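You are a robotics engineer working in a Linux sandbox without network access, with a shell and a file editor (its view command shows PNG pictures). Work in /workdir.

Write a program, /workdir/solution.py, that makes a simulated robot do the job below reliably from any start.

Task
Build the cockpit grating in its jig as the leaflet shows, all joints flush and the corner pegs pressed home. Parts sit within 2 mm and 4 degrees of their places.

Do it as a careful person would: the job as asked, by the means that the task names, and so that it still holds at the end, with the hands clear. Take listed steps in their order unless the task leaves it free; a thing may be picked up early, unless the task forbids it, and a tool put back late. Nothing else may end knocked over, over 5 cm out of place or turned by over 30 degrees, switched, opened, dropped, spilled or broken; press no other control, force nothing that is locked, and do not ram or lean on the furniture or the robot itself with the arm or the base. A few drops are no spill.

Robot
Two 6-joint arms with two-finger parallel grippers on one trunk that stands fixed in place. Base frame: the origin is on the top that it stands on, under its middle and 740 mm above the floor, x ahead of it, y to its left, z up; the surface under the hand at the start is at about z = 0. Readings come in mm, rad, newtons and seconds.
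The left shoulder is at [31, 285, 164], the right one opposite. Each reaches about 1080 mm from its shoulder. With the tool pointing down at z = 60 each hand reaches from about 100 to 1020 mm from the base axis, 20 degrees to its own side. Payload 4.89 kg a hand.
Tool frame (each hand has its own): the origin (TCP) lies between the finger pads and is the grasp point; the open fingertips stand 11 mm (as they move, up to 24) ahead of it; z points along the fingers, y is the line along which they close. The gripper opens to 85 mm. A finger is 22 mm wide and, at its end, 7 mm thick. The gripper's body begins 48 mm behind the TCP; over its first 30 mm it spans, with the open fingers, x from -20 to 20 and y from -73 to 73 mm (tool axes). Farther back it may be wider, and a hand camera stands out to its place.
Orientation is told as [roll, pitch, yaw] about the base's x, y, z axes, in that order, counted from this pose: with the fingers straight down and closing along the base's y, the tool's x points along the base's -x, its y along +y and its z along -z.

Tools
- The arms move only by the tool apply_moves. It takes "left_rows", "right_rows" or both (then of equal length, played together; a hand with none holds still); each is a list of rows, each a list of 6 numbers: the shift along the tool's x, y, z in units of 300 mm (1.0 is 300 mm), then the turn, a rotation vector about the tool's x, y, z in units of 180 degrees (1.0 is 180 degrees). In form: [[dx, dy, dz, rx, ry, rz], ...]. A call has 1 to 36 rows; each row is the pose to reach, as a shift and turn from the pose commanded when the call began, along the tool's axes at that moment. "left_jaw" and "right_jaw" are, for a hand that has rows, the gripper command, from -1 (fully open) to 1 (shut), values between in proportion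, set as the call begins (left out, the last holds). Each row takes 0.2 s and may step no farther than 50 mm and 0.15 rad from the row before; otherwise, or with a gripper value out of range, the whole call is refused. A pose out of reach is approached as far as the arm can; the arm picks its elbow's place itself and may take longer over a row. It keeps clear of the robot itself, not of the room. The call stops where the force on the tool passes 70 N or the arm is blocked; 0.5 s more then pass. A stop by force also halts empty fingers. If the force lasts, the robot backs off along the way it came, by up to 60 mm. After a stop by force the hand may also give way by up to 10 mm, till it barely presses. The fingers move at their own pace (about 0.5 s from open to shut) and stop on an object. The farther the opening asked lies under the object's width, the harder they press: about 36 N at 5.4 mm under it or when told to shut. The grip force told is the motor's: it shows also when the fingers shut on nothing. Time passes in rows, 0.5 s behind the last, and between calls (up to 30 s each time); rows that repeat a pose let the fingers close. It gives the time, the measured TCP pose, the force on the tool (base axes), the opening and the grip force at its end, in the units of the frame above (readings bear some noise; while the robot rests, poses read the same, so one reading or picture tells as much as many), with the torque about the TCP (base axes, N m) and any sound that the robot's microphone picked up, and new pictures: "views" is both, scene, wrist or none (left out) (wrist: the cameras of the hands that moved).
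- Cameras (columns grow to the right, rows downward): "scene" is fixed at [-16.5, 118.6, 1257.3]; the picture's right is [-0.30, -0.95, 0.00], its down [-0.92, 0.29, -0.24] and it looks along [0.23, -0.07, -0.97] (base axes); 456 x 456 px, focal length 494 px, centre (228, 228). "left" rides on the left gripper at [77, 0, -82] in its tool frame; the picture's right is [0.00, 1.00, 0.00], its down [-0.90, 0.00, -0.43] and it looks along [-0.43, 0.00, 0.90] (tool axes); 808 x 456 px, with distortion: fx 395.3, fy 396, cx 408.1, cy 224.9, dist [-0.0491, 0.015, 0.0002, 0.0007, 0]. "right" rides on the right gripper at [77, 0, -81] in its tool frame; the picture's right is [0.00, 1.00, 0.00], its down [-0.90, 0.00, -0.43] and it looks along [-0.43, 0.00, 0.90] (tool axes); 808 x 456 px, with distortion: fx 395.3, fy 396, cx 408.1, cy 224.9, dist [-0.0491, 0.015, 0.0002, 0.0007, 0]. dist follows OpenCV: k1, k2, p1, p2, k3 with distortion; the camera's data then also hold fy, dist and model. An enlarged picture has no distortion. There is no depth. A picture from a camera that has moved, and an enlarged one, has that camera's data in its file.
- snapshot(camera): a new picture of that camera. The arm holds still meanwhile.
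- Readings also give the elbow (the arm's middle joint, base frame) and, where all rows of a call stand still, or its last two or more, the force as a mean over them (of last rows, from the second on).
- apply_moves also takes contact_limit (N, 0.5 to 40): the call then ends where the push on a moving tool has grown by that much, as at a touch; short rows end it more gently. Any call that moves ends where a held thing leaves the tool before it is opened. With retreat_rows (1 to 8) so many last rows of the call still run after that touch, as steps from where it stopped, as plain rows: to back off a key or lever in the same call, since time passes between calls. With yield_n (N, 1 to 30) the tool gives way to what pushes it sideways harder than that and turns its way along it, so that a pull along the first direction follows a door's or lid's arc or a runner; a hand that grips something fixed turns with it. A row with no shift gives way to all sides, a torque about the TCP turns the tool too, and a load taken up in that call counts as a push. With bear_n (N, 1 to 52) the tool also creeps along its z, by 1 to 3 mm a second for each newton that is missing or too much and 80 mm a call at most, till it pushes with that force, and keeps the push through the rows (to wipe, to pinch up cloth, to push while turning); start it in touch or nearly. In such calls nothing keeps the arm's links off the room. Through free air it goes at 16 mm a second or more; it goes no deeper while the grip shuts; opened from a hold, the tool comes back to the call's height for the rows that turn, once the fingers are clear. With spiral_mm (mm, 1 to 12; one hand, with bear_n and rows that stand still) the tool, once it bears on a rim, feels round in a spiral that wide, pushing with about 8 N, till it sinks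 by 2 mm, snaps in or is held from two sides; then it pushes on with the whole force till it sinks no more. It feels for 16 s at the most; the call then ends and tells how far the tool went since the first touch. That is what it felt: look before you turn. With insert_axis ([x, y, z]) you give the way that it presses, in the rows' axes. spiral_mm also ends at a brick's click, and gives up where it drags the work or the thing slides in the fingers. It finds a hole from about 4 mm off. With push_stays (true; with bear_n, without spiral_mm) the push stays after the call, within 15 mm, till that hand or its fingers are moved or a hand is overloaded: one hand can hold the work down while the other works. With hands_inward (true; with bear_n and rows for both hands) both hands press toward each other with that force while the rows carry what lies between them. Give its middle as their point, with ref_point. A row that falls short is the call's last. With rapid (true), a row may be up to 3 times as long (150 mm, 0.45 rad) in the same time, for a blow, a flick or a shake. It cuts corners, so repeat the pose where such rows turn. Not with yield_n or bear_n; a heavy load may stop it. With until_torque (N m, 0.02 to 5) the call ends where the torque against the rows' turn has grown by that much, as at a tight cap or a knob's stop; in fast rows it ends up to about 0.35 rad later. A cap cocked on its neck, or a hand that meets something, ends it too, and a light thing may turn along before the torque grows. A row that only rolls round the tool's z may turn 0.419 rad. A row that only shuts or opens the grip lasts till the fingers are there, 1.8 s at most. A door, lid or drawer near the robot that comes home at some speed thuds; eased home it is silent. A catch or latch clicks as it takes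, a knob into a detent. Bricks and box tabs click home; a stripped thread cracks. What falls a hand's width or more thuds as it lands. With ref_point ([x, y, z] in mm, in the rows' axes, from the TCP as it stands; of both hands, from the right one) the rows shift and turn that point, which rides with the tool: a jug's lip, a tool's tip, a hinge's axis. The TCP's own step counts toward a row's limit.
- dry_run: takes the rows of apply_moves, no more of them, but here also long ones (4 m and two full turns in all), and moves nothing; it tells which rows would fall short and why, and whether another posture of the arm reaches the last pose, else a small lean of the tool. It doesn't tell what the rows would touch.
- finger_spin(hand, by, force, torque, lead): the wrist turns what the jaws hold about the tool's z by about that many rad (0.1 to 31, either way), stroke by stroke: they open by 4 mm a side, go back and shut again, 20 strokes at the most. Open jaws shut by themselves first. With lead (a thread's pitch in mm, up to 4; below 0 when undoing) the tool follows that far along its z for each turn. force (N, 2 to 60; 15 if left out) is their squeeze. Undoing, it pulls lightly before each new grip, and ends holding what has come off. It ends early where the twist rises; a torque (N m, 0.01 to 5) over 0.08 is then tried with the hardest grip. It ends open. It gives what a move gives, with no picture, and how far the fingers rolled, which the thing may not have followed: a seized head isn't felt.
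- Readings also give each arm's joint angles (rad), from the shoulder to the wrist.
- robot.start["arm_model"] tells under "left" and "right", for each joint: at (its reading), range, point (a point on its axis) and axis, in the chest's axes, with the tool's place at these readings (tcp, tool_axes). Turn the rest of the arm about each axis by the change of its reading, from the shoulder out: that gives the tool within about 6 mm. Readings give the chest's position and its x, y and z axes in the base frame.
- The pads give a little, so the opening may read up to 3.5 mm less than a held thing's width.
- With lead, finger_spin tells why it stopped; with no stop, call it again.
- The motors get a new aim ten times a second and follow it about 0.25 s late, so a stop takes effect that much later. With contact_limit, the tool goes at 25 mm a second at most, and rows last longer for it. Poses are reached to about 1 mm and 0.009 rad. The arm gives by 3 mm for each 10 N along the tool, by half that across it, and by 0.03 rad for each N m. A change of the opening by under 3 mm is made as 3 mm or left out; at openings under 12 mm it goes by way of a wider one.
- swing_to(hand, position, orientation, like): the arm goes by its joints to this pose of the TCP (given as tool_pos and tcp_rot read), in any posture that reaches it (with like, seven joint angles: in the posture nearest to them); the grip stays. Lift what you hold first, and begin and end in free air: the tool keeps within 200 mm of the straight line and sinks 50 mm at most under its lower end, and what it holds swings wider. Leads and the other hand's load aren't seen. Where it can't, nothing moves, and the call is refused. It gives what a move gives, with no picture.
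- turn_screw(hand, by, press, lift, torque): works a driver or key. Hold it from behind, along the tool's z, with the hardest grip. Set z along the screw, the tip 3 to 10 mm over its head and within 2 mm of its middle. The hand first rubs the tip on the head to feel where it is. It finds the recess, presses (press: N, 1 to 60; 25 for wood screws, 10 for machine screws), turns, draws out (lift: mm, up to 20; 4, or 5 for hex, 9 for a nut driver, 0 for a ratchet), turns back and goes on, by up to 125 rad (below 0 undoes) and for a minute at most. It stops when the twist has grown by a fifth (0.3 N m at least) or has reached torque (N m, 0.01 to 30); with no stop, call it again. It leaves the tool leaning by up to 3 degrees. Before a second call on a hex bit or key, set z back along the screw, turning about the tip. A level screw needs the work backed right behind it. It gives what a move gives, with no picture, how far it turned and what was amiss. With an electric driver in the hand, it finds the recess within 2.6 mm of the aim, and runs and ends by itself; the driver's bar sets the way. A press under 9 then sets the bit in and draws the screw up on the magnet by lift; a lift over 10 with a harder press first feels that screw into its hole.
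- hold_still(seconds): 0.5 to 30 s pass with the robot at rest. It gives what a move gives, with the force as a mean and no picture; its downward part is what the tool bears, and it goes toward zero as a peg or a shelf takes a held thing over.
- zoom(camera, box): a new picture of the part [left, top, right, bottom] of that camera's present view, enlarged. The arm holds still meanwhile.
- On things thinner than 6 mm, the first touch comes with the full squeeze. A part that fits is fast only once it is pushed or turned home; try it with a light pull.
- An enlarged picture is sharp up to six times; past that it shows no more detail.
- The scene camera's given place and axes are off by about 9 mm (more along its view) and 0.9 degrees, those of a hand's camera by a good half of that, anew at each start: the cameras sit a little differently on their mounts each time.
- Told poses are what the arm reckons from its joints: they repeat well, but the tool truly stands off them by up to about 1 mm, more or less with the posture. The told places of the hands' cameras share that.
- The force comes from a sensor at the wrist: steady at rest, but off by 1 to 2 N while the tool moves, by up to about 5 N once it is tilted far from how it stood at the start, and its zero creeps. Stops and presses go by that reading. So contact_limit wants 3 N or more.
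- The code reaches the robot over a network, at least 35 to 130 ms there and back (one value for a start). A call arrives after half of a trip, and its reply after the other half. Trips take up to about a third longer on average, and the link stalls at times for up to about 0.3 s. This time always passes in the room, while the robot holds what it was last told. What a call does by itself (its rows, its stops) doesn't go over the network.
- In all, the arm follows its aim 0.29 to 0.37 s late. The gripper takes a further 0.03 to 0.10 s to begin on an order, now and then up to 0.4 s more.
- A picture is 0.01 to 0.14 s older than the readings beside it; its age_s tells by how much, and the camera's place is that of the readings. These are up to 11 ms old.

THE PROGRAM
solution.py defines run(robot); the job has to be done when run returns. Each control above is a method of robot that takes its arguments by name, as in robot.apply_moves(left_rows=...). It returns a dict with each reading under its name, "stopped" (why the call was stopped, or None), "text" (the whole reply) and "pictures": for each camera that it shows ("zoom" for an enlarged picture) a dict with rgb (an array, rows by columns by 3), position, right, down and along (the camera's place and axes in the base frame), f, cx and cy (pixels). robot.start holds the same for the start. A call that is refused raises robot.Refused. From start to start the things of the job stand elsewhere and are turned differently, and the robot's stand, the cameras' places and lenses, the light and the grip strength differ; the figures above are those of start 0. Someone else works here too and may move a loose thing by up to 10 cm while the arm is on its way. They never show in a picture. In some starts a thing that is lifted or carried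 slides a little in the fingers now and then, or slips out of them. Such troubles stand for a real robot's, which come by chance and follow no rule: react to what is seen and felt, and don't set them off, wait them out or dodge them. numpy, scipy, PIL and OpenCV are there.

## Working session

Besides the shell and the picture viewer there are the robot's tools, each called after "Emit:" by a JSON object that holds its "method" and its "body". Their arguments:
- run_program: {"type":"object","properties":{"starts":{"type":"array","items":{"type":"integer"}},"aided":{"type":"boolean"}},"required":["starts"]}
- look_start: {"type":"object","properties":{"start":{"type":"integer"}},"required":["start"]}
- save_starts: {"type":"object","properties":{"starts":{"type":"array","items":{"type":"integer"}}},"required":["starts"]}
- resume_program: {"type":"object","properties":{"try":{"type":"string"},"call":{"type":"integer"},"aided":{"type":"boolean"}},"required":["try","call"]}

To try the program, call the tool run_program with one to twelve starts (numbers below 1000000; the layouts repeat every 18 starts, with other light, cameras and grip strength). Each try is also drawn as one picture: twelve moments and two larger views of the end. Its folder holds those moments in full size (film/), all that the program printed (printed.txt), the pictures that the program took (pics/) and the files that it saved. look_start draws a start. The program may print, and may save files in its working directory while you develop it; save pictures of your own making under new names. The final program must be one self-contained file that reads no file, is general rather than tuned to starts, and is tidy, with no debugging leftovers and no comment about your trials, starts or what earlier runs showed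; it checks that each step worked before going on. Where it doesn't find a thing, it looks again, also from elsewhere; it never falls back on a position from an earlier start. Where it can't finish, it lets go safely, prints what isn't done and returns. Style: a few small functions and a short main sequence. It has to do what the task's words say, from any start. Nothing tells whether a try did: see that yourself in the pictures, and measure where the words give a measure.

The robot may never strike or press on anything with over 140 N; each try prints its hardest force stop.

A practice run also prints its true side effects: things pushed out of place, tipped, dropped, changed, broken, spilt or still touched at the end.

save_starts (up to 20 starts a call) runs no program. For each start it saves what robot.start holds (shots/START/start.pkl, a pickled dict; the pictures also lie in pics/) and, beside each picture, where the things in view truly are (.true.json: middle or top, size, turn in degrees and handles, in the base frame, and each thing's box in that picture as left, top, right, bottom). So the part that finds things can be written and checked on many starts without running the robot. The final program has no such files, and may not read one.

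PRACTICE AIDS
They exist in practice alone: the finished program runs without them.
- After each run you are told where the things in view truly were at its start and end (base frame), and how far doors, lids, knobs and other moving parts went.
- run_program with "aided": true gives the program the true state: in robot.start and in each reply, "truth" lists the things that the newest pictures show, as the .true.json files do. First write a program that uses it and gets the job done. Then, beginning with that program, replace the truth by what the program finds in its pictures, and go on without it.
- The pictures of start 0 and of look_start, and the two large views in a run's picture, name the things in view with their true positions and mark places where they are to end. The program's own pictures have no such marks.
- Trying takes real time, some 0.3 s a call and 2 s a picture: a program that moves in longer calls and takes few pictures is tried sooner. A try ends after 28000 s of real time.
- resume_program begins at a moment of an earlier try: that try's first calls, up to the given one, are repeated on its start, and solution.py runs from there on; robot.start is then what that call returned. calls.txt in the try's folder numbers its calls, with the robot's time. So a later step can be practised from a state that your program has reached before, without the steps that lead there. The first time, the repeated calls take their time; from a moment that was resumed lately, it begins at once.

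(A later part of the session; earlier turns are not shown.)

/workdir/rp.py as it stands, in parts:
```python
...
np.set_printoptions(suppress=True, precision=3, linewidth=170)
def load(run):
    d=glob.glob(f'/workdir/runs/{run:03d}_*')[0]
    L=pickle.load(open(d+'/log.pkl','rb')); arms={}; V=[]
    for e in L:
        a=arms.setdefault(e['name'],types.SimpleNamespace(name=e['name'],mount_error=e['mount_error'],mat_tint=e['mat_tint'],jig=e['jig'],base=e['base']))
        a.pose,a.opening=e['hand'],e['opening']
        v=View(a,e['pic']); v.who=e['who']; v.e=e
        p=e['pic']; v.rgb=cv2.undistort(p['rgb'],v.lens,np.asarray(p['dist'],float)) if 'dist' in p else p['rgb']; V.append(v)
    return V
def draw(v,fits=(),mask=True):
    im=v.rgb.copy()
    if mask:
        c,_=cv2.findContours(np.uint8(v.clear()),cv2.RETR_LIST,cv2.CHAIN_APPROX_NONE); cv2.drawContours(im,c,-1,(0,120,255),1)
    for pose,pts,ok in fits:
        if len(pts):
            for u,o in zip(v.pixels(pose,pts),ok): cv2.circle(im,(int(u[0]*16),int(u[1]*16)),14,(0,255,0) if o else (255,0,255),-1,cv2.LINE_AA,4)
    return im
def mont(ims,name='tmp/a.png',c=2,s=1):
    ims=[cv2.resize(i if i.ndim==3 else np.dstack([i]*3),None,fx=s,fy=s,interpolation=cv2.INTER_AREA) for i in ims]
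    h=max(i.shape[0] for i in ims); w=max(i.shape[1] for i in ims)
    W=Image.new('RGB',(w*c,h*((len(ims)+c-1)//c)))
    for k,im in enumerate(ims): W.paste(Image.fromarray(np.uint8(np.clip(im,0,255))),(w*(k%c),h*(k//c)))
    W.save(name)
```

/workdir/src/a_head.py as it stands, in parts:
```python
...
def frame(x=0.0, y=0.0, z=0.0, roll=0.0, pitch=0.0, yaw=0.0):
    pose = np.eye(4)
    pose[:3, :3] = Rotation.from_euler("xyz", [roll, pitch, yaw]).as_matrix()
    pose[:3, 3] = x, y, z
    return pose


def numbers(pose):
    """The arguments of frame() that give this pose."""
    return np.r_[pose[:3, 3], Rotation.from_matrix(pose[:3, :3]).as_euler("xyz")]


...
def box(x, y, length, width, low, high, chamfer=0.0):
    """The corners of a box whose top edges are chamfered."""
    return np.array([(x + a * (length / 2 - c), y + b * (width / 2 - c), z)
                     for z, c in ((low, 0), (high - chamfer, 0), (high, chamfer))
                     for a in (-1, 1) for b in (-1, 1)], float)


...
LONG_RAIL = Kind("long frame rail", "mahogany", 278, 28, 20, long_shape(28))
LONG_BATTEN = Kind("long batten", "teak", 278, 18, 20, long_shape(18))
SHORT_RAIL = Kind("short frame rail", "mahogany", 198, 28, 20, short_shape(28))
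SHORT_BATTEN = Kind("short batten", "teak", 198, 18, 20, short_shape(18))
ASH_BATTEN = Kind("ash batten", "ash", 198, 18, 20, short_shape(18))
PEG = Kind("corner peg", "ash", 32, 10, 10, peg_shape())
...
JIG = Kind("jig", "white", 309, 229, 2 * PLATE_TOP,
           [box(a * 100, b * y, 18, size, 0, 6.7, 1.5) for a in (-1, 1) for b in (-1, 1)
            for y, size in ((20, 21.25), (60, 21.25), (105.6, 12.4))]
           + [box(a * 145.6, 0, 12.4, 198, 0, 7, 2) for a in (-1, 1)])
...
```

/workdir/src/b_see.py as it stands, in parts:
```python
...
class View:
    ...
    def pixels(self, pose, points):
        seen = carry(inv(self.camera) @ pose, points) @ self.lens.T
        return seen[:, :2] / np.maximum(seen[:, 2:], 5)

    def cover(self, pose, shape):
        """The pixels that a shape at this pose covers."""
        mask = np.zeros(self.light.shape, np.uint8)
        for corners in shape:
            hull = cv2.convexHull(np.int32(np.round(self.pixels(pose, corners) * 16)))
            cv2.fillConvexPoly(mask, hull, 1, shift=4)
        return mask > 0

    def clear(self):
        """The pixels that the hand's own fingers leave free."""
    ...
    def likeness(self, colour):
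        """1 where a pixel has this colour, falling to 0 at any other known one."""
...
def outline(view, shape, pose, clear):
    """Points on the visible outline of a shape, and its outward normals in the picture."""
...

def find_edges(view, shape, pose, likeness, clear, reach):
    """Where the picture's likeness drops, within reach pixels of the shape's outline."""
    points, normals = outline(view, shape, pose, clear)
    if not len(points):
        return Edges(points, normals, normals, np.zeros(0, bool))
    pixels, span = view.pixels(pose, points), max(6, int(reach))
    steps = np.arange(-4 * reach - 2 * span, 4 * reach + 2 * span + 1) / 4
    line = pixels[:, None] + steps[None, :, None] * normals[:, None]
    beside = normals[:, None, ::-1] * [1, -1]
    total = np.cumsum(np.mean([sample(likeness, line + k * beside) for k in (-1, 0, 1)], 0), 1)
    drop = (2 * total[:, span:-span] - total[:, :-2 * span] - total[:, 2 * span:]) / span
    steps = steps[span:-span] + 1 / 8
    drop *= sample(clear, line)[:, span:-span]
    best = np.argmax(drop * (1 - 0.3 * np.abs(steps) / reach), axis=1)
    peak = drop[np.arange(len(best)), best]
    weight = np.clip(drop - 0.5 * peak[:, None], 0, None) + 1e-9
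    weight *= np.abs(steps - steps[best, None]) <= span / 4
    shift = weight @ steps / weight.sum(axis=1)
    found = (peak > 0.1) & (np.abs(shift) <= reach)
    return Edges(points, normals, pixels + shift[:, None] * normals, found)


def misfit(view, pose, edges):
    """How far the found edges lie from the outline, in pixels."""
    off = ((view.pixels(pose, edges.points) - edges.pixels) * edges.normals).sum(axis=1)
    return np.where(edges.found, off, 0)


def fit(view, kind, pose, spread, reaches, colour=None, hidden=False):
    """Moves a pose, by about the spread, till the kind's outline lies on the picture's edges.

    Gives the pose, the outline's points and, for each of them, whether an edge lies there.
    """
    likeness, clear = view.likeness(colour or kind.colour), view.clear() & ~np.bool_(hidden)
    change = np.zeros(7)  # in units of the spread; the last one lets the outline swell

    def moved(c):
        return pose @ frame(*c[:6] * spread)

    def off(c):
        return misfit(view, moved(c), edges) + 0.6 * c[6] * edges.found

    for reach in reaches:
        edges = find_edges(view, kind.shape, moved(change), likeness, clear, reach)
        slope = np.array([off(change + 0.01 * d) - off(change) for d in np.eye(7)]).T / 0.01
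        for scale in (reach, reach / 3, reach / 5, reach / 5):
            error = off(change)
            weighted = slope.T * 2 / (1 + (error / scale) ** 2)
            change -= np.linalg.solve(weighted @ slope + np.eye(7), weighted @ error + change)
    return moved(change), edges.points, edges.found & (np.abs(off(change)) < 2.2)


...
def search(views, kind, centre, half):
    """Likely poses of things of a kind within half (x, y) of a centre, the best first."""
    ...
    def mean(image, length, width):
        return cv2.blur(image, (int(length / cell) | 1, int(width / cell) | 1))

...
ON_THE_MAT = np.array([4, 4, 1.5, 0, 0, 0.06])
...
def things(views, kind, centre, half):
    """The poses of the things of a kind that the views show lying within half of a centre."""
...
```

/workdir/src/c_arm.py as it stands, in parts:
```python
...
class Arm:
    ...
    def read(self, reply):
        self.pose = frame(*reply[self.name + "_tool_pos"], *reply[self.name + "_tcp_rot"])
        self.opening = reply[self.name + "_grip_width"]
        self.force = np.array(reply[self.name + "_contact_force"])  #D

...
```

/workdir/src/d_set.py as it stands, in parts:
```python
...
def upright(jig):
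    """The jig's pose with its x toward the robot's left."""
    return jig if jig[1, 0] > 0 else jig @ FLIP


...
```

```bash
cd /workdir && sed -i "s|def load(run):|def load(run,start='*'):|; s|d=glob.glob(f'/workdir/runs/{run:03d}_\*')\[0\]|d=glob.glob(f'/workdir/runs/{run:03d}_start{start}')[0]|" rp.py && for s in 1 2 4 6; do echo == $s; grep -h "cal \|inhand\|TROUBLE\|hover" runs/020_start$s/dbg.txt | cut -c1-200 | awk '/hover/{if($NF>0.85)next}1'; done
```

```text
== 1
cal left 4 [ 0.3 -2.1  2.7] [394.14  99.59  15.01   1.57] 0.47
cal right 4 [ 3.6 -4.6 -7.3] [395.01  99.43  14.92   1.57] 0.57
 inhand [-0.  -0.2  0.3 -0.   0.4  0. ] 0.96 True 28.0 18
 inhand [-1.2  0.7  0.4  0.   0.2 -0.1] 0.98 True 28.0 21
 inhand [-0.   0.5 -0.   0.1  0.2 -0.1] 0.98 True 17.9 24
 inhand [-0.   0.2  0.2 -0.   0.4  0. ] 0.96 True 17.9 27
 inhand [-0.1 -0.2  0.3 -0.1  1.   0.1] 0.93 True 17.9 30
 inhand [-0.1 -0.1 -0.  -0.  -0.2  0.1] 0.89 True 28.0 33
 inhand [-0.7 -0.4 -0.   0.   0.5 -0.5] 0.9 True 28.0 36
 inhand [-0.4  0.5  0.3  0.   1.7  0.2] 0.56 False 17.9 39
 hover [ 0.7  0.2 -2.   0.   0.  -0.2] 0.73
 inhand [ 0.1 -0.4  0.7 -0.1  1.6 -0.2] 0.57 False 17.9 42
 inhand [-0.7 -0.4  0.5 -0.   1.5 -0.2] 0.59 False 17.9 45
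 hover [ 1.4  0.3 -2.8  0.   0.  -0.1] 0.36
TROUBLE it is no longer where it was seen None None None 48
 hover [ 1.3  0.2 -2.1  0.   0.  -0. ] 0.56
TROUBLE it is no longer where it was seen None None None 50
 hover [ 1.3  0.6 -2.4  0.   0.  -0. ] 0.48
TROUBLE it is no longer where it was seen None None None 52
 hover [ 1.2  0.4 -2.7  0.   0.  -0.1] 0.36
TROUBLE it is no longer where it was seen None None None 54
== 2
cal left 4 [0.8 3.3 3.3] [394.4   50.41  14.92   1.57] 0.24
cal right 4 [-3.7  3.1 12.1] [394.42  50.05  14.95   1.57] 0.51
 inhand [ 0.4 -0.6  0.6 -0.   0.2 -0.3] 0.99 True 28.0 18
TROUBLE the left arm was held up: stopped in row 10 (left hand): the held thing left the tool; the commanded pose is now the measured one [394.6 178.9  49.8   0.2  -0.1  37.3] 0.0 time: 130.9
TROUBLE it is not where it was seen None None None 23
TROUBLE it is not where it was seen None None None 24
TROUBLE it is not where it was seen None None None 25
== 4
cal left 4 [-1.4  4.4 -6.1] [ 395.94 -149.54   14.96    1.57] 0.2
cal right 4 [ 3.3  1.5 -6.4] [ 395.17 -148.88   14.68    1.57] 0.48
 hover [-0.  -0.3 -0.   0.   0.  -0.6] 0.04
TROUBLE it is no longer where it was seen None None None 18
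 inhand [-0.7 -0.7  0.5 -0.1  0.1 -0.1] 0.99 True 27.9 20
 inhand [-0.5 -0.4  0.6 -0.1  0.2 -0. ] 1.0 True 27.9 23
 inhand [-1.  -0.4 -0.4 -0.   0.4  0.1] 0.99 True 18.1 26
 inhand [-0.7 -0.2 -0.3 -0.1  0.4 -0.1] 0.95 True 18.1 29
 inhand [-1.3  0.5  0.1  0.   0.7 -0.1] 0.98 True 18.1 32
 inhand [-1.   0.7 -0.1  0.   0.4 -0. ] 0.86 True 27.9 35
TROUBLE it is not where it was seen None None None 37
TROUBLE it is not where it was seen None None None 38
TROUBLE it is not where it was seen None None None 39
TROUBLE it is not where it was seen None None None 40
== 6
cal left 4 [ 3.5 -0.8  7.1] [394.56 -49.46  14.97   1.57] 0.28
cal right 4 [-0.5  0.2 -7.2] [394.66 -50.45  14.88   1.57] 0.25
TROUBLE the left arm was held up: stopped in row 4 (left hand): the held thing left the tool; the commanded pose is now the measured one [395.  154.7  49.9  -0.1  -0.1  -8.1] 0.0 time: 87.5
 inhand [-0.2 -0.3  0.8  0.   0.  -0.2] 1.0 True 28.0 21
 inhand [ 1.   0.5  0.5  0.   0.1 -0. ] 0.99 True 28.0 24
 inhand [-0.2  0.6 -0.7  0.   1.8 -0. ] 0.97 True 17.9 27
 inhand [ 0.3  0.8  0.5  0.  -0.2  0.2] 0.98 True 17.9 30
 inhand [-0.3 -0.3  0.3  0.   0.1 -0.2] 1.0 True 17.9 33
 inhand [-1.  -0.1 -0.1 -0.   0.3  0.3] 0.88 True 28.0 36
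 hover [-0.  -1.2 -0.   0.   0.  -1.5] 0.07
TROUBLE it is no longer where it was seen None None None 39
 inhand [-0.1 -0.1  0.3  0.   0.6 -0.5] 0.86 True 28.0 41
 inhand [-0.6 -0.1  0.5 -0.   0.3 -0.1] 0.57 False 17.9 44
 hover [ 1.5 -1.  -2.1  0.   0.   0.1] 0.66
 inhand [-1.  -0.3  0.3  0.  -1.3 -0. ] 0.52 False 17.9 47
 inhand [-0.2 -0.2  0.4  0.   0.8  0.1] 0.58 False 17.9 50
 hover [ 0.3  0.  -0.6  0.   0.  -0. ] 0.69
 inhand [-0.7 -0.3  0.4 -0.   0.6  0.1] 1.0 True 17.9 53
 hover [ 0.6  0.1 -1.1  0.   0.  -0. ] 0.64
 inhand [-0.7 -0.3  0.3 -0.   0.6 -0. ] 0.97 True 17.9 56
 inhand [-0.3  0.9  0.  -0.  -0.2  0.1] 1.0 False 9.9 59
TROUBLE the fingers find no room beside it None None None 63
TROUBLE the right arm was held up: stopped in row 4 (right hand): the held thing left the tool; the commanded pose is now the measured one [ 412.4 -232.6   49.5    0.1   -0.1  -39.3] 0.0 time: 710.9
 inhand [ 0.9  0.7  0.5 -0.  -1.2  0.1] 1.0 False 9.6 68
 inhand [-0.3  0.7  0.2 -0.  -0.8 -0. ] 1.0 False 9.9 72
```

```bash
cd /workdir && cat > t.py <<'E'
from rp import *
ims=[]
V=load(20,1); v=V[-1]; p=min(things([V[-2]],ASH_BATTEN,v.hand[:2,3],(260,260)),key=lambda p:norm((p-v.hand)[:2,3]))
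ims.append(draw(v,[fit(v,ASH_BATTEN,p,ON_THE_MAT,(12,6,3,2))]))
V=load(20,2); ims+= [draw(V[-4]),draw(V[-1])]
V=load(20,4); v=V[-1]; G=search([v],SHORT_RAIL,(130,-258),(260,260)); ims.append(draw(v,[fit(v,SHORT_RAIL,p,ON_THE_MAT,(6,4,2)) for p in G]))
V=load(20,5); ims+=[draw(V[8]),draw(V[9])]
mont(ims)
E
python3 t.py
```

```text
(no output)
```

View /workdir/tmp/a.png

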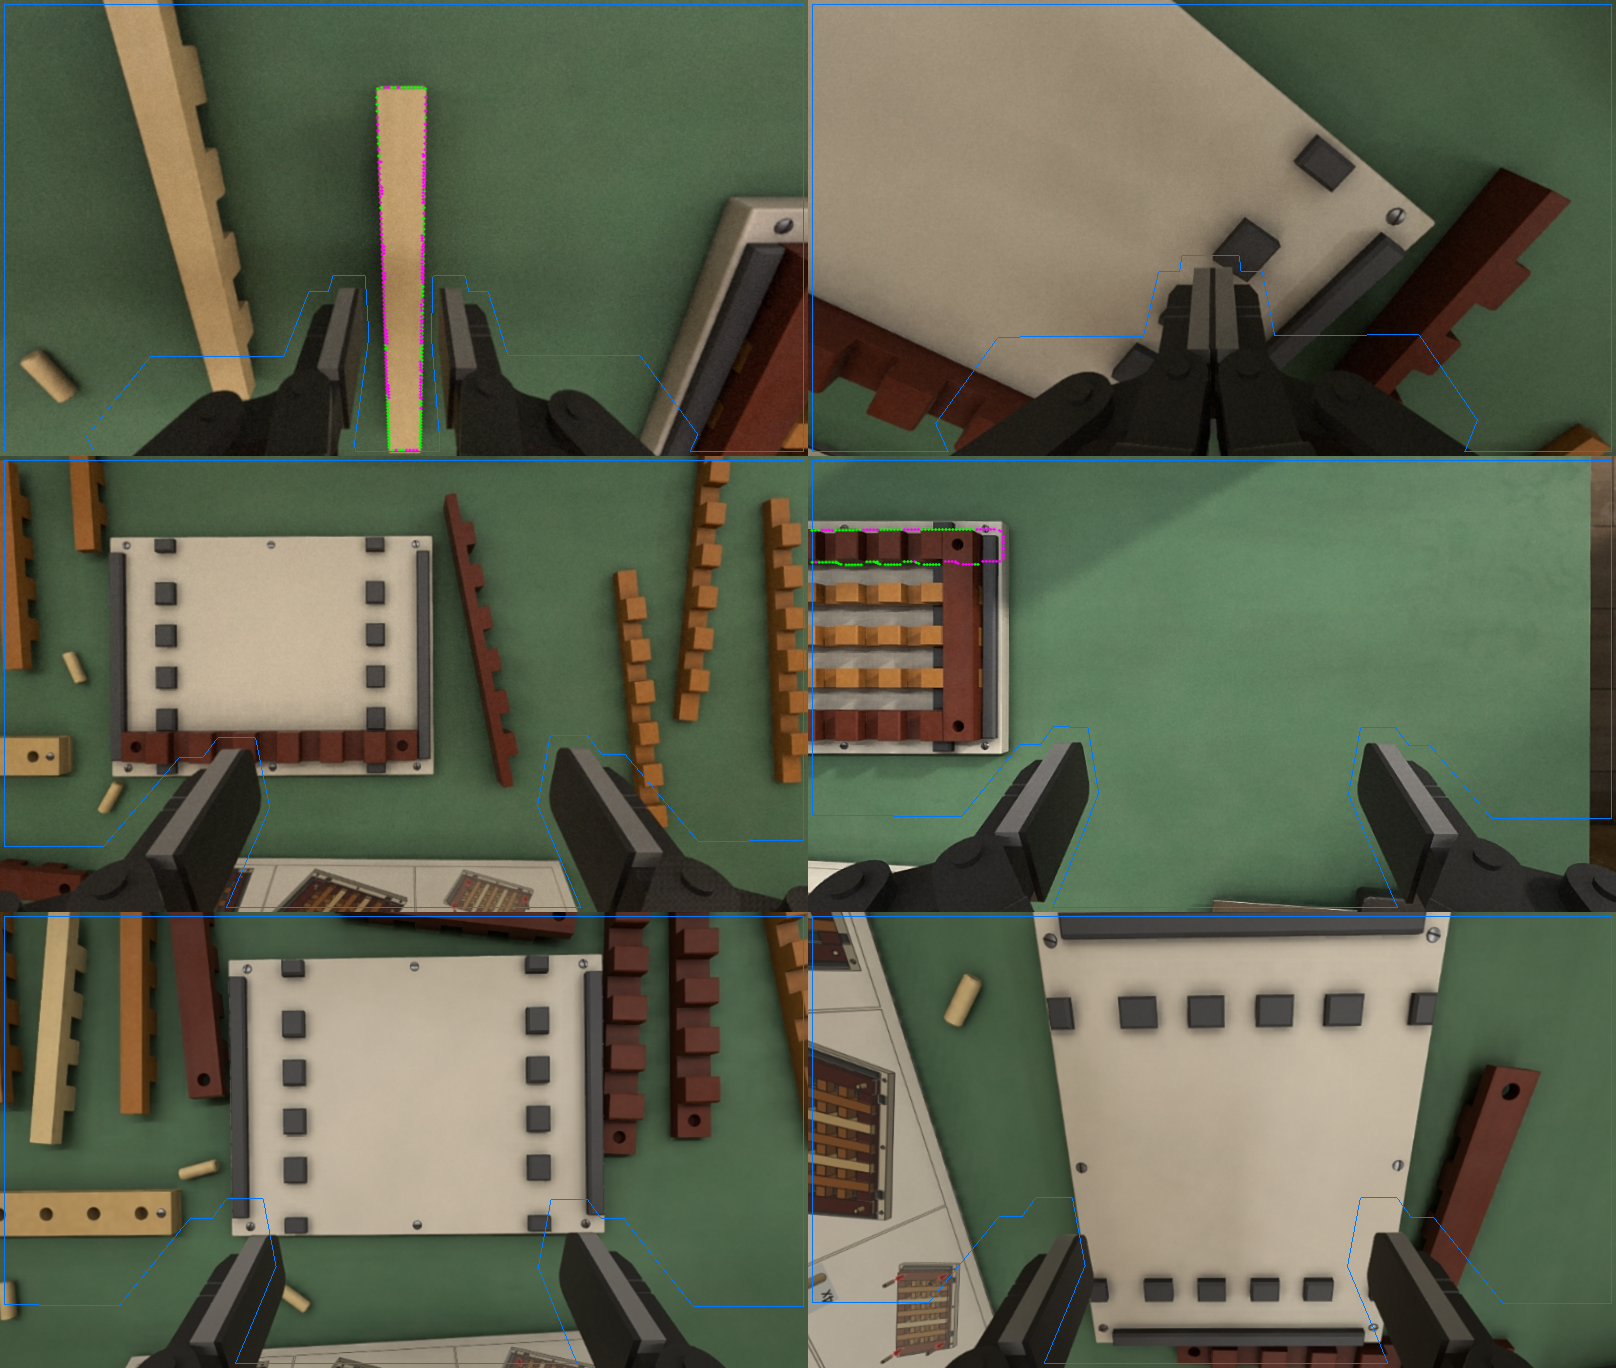

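```bash
cd /workdir
cat > t.py <<'E'
from rp import *
import re,json
K={'long frame rail':LONG_RAIL,'long batten':LONG_BATTEN,'short frame rail':SHORT_RAIL,'short batten':SHORT_BATTEN,'ash batten':ASH_BATTEN,'corner peg':PEG}
def truth(s):
    T={}
    for f in glob.glob(f'shots/{s}/pics/*.true.json'):
        J=json.load(open(f)); J=J if isinstance(J,list) else J.get('things',J)
        for x in J:
            if x['name'] in K: T[(x['name'],*x['centre'])]=(K[x['name']],frame(*x['centre'][:2],0,yaw=np.radians(x['yaw']+90*(x['name']=='corner peg'))))
    return list(T.values())
if __name__=='__main__':
  for run,s in [(17,0),(9,14)]+[(20,k) for k in range(1,7)]:
    V=load(run,s)[:8]
    for nm in ('left','right'):
        W=[v for v in V if v.arm.name==nm]; out={}
        for k,p in truth(s):
            if k is PEG: continue
            for v in W:
                m=cv2.erode(np.uint8(v.cover(p,[box(0,0,k.length-30,4,19,20)])&v.clear()),np.ones((1,1)))>0
                if m.sum()>100: out.setdefault(k.colour,[]).append(np.r_[np.median(v.tint[m],0)-v.arm.mat_tint,np.median(v.light[m])/100])
        v=W[0]
        print(s,nm[0],np.round(v.arm.mat_tint,2),{c:np.median(o,0).round(2).tolist() for c,o in sorted(out.items())})
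E
cp t.py tr.py; python3 t.py
```

```text
0 l [-0.31  0.24] {'ash': [0.41999998688697815, 0.05000000074505806, 1.5700000524520874], 'mahogany': [0.8700000047683716, -0.05999999865889549, 0.5], 'teak': [0.6899999976158142, 0.3100000023841858, 0.8899999856948853]}
0 r [-0.29  0.23] {'ash': [0.4099999964237213, 0.029999999329447746, 1.5399999618530273], 'mahogany': [0.8600000143051147, -0.05999999865889549, 0.550000011920929], 'teak': [0.699999988079071, 0.3499999940395355, 0.9700000286102295]}
14 l [-0.2   0.39] {'mahogany': [0.8299999833106995, -0.05999999865889549, 0.5400000214576721], 'teak': [0.6800000071525574, 0.36000001430511475, 0.9800000190734863]}
14 r [-0.23  0.32] {'ash': [0.4099999964237213, 0.019999999552965164, 1.4299999475479126], 'mahogany': [0.8899999856948853, -0.029999999329447746, 0.5600000023841858], 'teak': [0.6899999976158142, 0.3400000035762787, 0.8999999761581421]}
1 l [-0.28  0.27] {'ash': [0.41999998688697815, 0.05000000074505806, 1.409999966621399], 'mahogany': [0.8500000238418579, -0.05999999865889549, 0.5899999737739563], 'teak': [0.6899999976158142, 0.3499999940395355, 0.9200000166893005]}
1 r [-0.22  0.31] {'ash': [0.4000000059604645, 0.019999999552965164, 1.6100000143051147], 'mahogany': [0.8799999952316284, -0.03999999910593033, 0.5699999928474426], 'teak': [0.6899999976158142, 0.3499999940395355, 1.0]}
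2 l [-0.24  0.33] {'mahogany': [0.8199999928474426, -0.05999999865889549, 0.47999998927116394], 'teak': [0.6899999976158142, 0.3400000035762787, 0.8799999952316284]}
2 r [-0.24  0.34] {'ash': [0.4099999964237213, 0.03999999910593033, 1.3700000047683716], 'mahogany': [0.9599999785423279, 0.05000000074505806, 0.4399999976158142], 'teak': [0.6899999976158142, 0.30000001192092896, 0.8899999856948853]}
3 l [-0.29  0.26] {'ash': [0.4099999964237213, 0.029999999329447746, 1.75], 'mahogany': [0.800000011920929, -0.09000000357627869, 0.7300000190734863], 'teak': [0.6700000166893005, 0.3499999940395355, 1.2000000476837158]}
3 r [-0.27  0.28] {'ash': [0.38999998569488525, -0.0, 2.109999895095825], 'mahogany': [0.8199999928474426, -0.07999999821186066, 0.7900000214576721], 'teak': [0.6700000166893005, 0.36000001430511475, 1.190000057220459]}
4 l [-0.29  0.27] {'mahogany': [0.8799999952316284, -0.03999999910593033, 0.5899999737739563], 'teak': [0.6899999976158142, 0.3499999940395355, 1.1100000143051147]}
4 r [-0.27  0.29] {'ash': [0.4099999964237213, 0.019999999552965164, 1.4900000095367432], 'mahogany': [0.8100000023841858, -0.09000000357627869, 0.5400000214576721], 'teak': [0.6800000071525574, 0.33000001311302185, 0.8999999761581421]}
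5 l [-0.26  0.3 ] {'ash': [0.12999999523162842, 0.019999999552965164, 0.6299999952316284], 'mahogany': [0.7799999713897705, -0.09000000357627869, 0.5400000214576721], 'teak': [0.6800000071525574, 0.30000001192092896, 0.800000011920929]}
5 r [-0.26  0.32] {'ash': [0.4000000059604645, 0.03999999910593033, 1.5399999618530273], 'mahogany': [0.8600000143051147, -0.05999999865889549, 0.5400000214576721], 'teak': [0.6899999976158142, 0.33000001311302185, 0.9700000286102295]}
6 l [-0.36  0.23] {'mahogany': [0.8799999952316284, -0.05000000074505806, 0.46000000834465027], 'teak': [0.699999988079071, 0.3100000023841858, 0.7900000214576721]}
6 r [-0.28  0.29] {'ash': [0.41999998688697815, 0.03999999910593033, 1.4199999570846558], 'mahogany': [0.8399999737739563, -0.07000000029802322, 0.5], 'teak': [0.6899999976158142, 0.3199999928474426, 0.8899999856948853]}
```

```bash
cd /workdir && cat > t.py <<'E'
from rp import *
V=load(20,1); v=V[-1]
for r in (100,150,200,260,330,400,440):
    print(r,(v.tint[r-3:r+3,396:410].mean((0,1))-v.arm.mat_tint).round(2),(v.tint[r-3:r+3,300:330].mean((0,1))-v.arm.mat_tint).round(2),v.light[r,403].round(),v.likeness('ash')[r-3:r+3,396:410].mean().round(2))
print(v.likeness('ash')[150,370:385].round(2), v.likeness('ash')[150,420:435].round(2)); print(v.light[150,370:385].round(),v.light[150,420:435].round())
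p=min(things([V[-2]],ASH_BATTEN,v.hand[:2,3],(260,260)),key=lambda p:norm((p-v.hand)[:2,3]))
q,pts,ok=fit(v,ASH_BATTEN,p,ON_THE_MAT,(12,6,3,2))
for reach in (2,3,5):
    e=find_edges(v,ASH_BATTEN.shape,q,v.likeness('ash'),v.clear(),reach); print(e.found.mean(),np.percentile(misfit(v,q,e)[e.found],[10,50,90]))
mont([v.likeness('ash')*255,V[-2].likeness('ash')*255])
E
python3 t.py
```

```text
100 [0.4  0.02] [ 0.02 -0.  ] 153.0 0.9
150 [0.41 0.02] [0.02 0.01] 152.0 0.93
200 [0.41 0.04] [ 0.03 -0.  ] 154.0 0.97
260 [0.43 0.07] [0.02 0.03] 132.0 0.92
330 [0.42 0.09] [ 0.19 -0.07] 134.0 0.9
400 [0.41 0.05] [ 0.28 -0.13] 152.0 0.98
440 [0.41 0.05] [ 0.27 -0.1 ] 156.0 0.98
[0.07 0.05 0.05 0.05 0.07 0.15 0.38 0.75 0.9  0.85 0.87 0.91 0.91 0.92 0.99] [0.99 0.95 0.88 0.82 0.74 0.75 0.62 0.33 0.14 0.07 0.06 0.03 0.   0.05 0.07]
[ 47.  47.  47.  46.  44.  44.  45.  57.  91. 128. 144. 149. 152. 152. 150.] [154. 156. 159. 162. 154. 117.  78.  62.  60.  62.  62.  63.  65.  66.  65.]
0.47470817120622566 [-1.967 -1.782 -1.357]
0.8793774319066148 [-2.7   -1.987 -1.498]
1.0 [-3.097 -2.062 -1.606]
```

View /workdir/tmp/a.png

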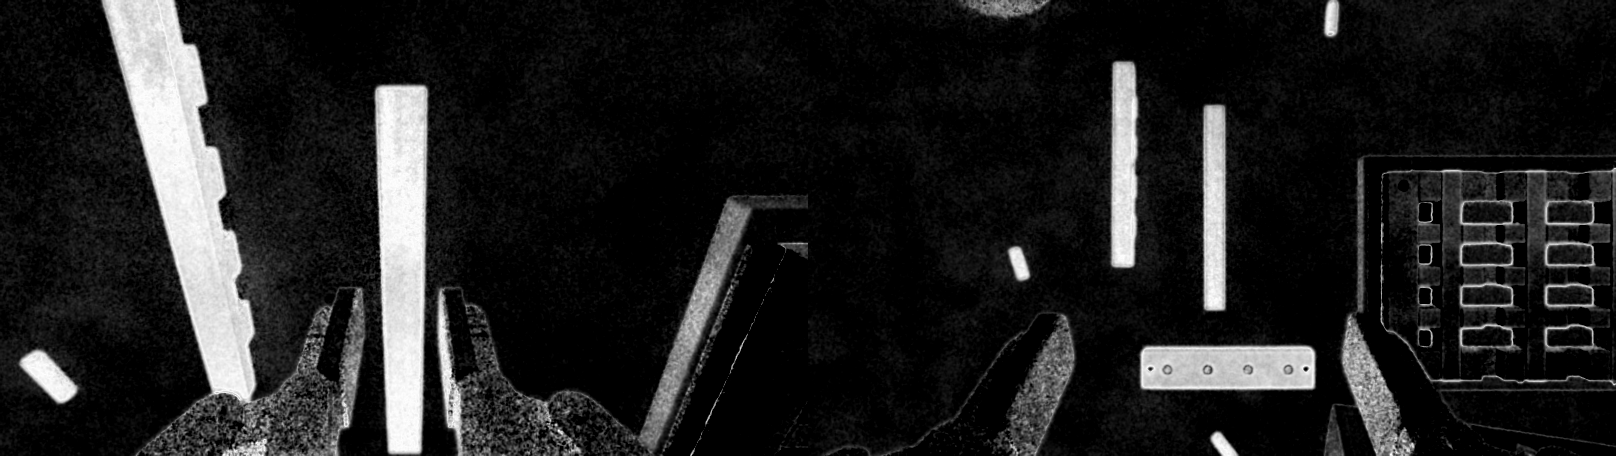

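```bash
cd /workdir && python3 - <<'E'
s=open('src/b_see.py').read()
s=s.replace('''def find_edges(view, shape, pose, likeness, clear, reach):
    """Where the picture's likeness drops, within reach pixels of the shape's outline."""''','''def find_edges(view, shape, pose, likeness, clear, reach, swell):
    """Where the picture's likeness drops, within reach pixels of the shape's swollen outline."""''')
s=s.replace("pixels, span = view.pixels(pose, points), max(6, int(reach))","pixels, span = view.pixels(pose, points) + swell * normals, max(6, int(reach))")
s=s.replace("return misfit(view, moved(c), edges) + 0.6 * c[6] * edges.found","return misfit(view, moved(c), edges) + c[6] * edges.found")
s=s.replace("likeness, clear, reach)\n        slope","likeness, clear, reach, change[6])\n        slope")
s=s.replace("# in units of the spread; the last one lets the outline swell","# in units of the spread, then the outline's swell in pixels")
open('src/b_see.py','w').write(s)
E
cat > t.py <<'E'
from rp import *
V=load(20,5)
J=search(V[:8],JIG,(380,0),(300,600)); print([numbers(j) for j in J])
g=upright(J[0])@frame(z=15)
J=search(V[8:9],JIG,g[:2,3],(230,230)); print([numbers(j) for j in J]); g=upright(J[0])@frame(z=15)
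ims=[]
for v in V[8:12]:
    r=fit(v,JIG,g,np.array([5,5,5,.01,.01,.02]),(14,10,6,3,2,2),'dark'); print(numbers(r[0]),r[2].mean()); ims.append(draw(v,[r]))
mont(ims)
V=load(20,4)
for k in (SHORT_RAIL,):
    for p in things(V[:8],k,(360,0),(400,950)): print(numbers(p))
V=load(20,6)
print([numbers(p)[[0,1,5]] for p in things(V[:8],PEG,(360,0),(400,950))])
E
python3 t.py; grep -A3 "no room" -B6 runs/020_start6/dbg.txt | cut -c1-170
```

```text
[array([404.   , 149.   ,   0.   ,   0.   ,   0.   ,  -1.571])]
[array([402.   , 156.   ,   0.   ,   0.   ,   0.   ,  -1.571])]
[402.607 155.679  11.638  -0.005  -0.01    1.583] 0.7482993197278912
[399.245 158.341  13.691   0.006  -0.005   1.585] 0.4161290322580645
[402.757 156.332  17.495  -0.004   0.      1.587] 0.8041431261770244
[400.596 142.545  13.956  -0.008   0.006   1.586] 0.8344155844155844
[190.56  -67.86    0.      0.      0.      0.661]
[413.455 220.44    0.      0.      0.      0.067]
[array([ 583.661, -324.944,   -0.004]), array([ 438.167, -231.992,   -0.694]), array([ 293.493, -562.384,    1.029])]
 press 0 3.82
  peg -1.68 [-2.8 -1.  32.5] True
corner peg [125.  85.   0.   0.   0.   0.] 2
 plan right [ 438.6 -232.6    0.     0.     0.   -37.4] 5.46 crowd 0.0 slot yaw 1.57
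 hover [ 0.6 -0.1 -0.9  0.   0.  -1.5] 1.0
 sunk True [-0.5 -0.1 -4.3 -0.1  0.   0.1]
TROUBLE the fingers find no room beside it None None None 63
 plan right [ 438.6 -232.7    0.     0.     0.   -36.6] 5.46 crowd 0.0 slot yaw 1.57
 hover [ 0.6 -0.2 -0.8  0.   0.  -2.6] 1.0
 sunk False [-0.5  0.8 -1.1  0.1  0.1  0.1]
```

View /workdir/tmp/a.png

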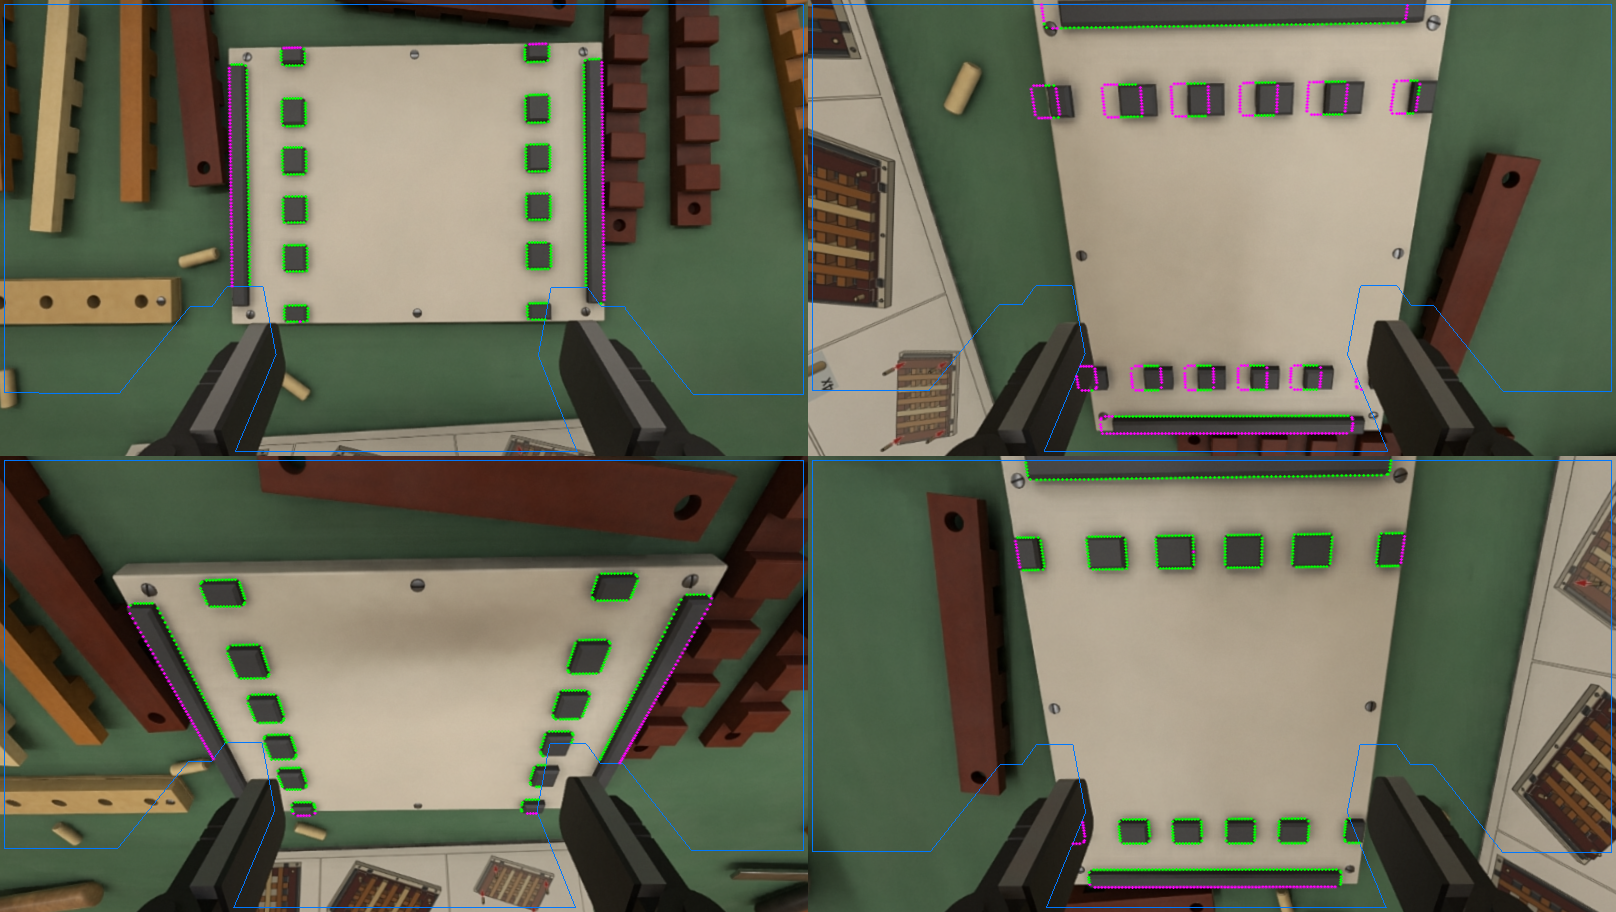

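```bash
cd /workdir && ls src && cat mk.sh && wc -l src/*
```

```text
a_head.py
b_see.py
c_arm.py
d_set.py
dev.py
e_bar.py
f_job.py
x_res.py
#!/bin/bash
# mk.sh [extra files]: solution.py = src/[a-m]_*.py + extras ; mk.sh -f : final (no #D lines, no extras)
cd /workdir
if [ "$1" = "-f" ]; then cat src/[a-m]_*.py | grep -v '#D$' > solution.py
else cat src/[a-m]_*.py "$@" > solution.py; fi
python3 -m py_compile solution.py
   83 src/a_head.py
  221 src/b_see.py
  133 src/c_arm.py
   59 src/d_set.py
   27 src/dev.py
  113 src/e_bar.py
  109 src/f_job.py
    7 src/x_res.py
  752 total
```

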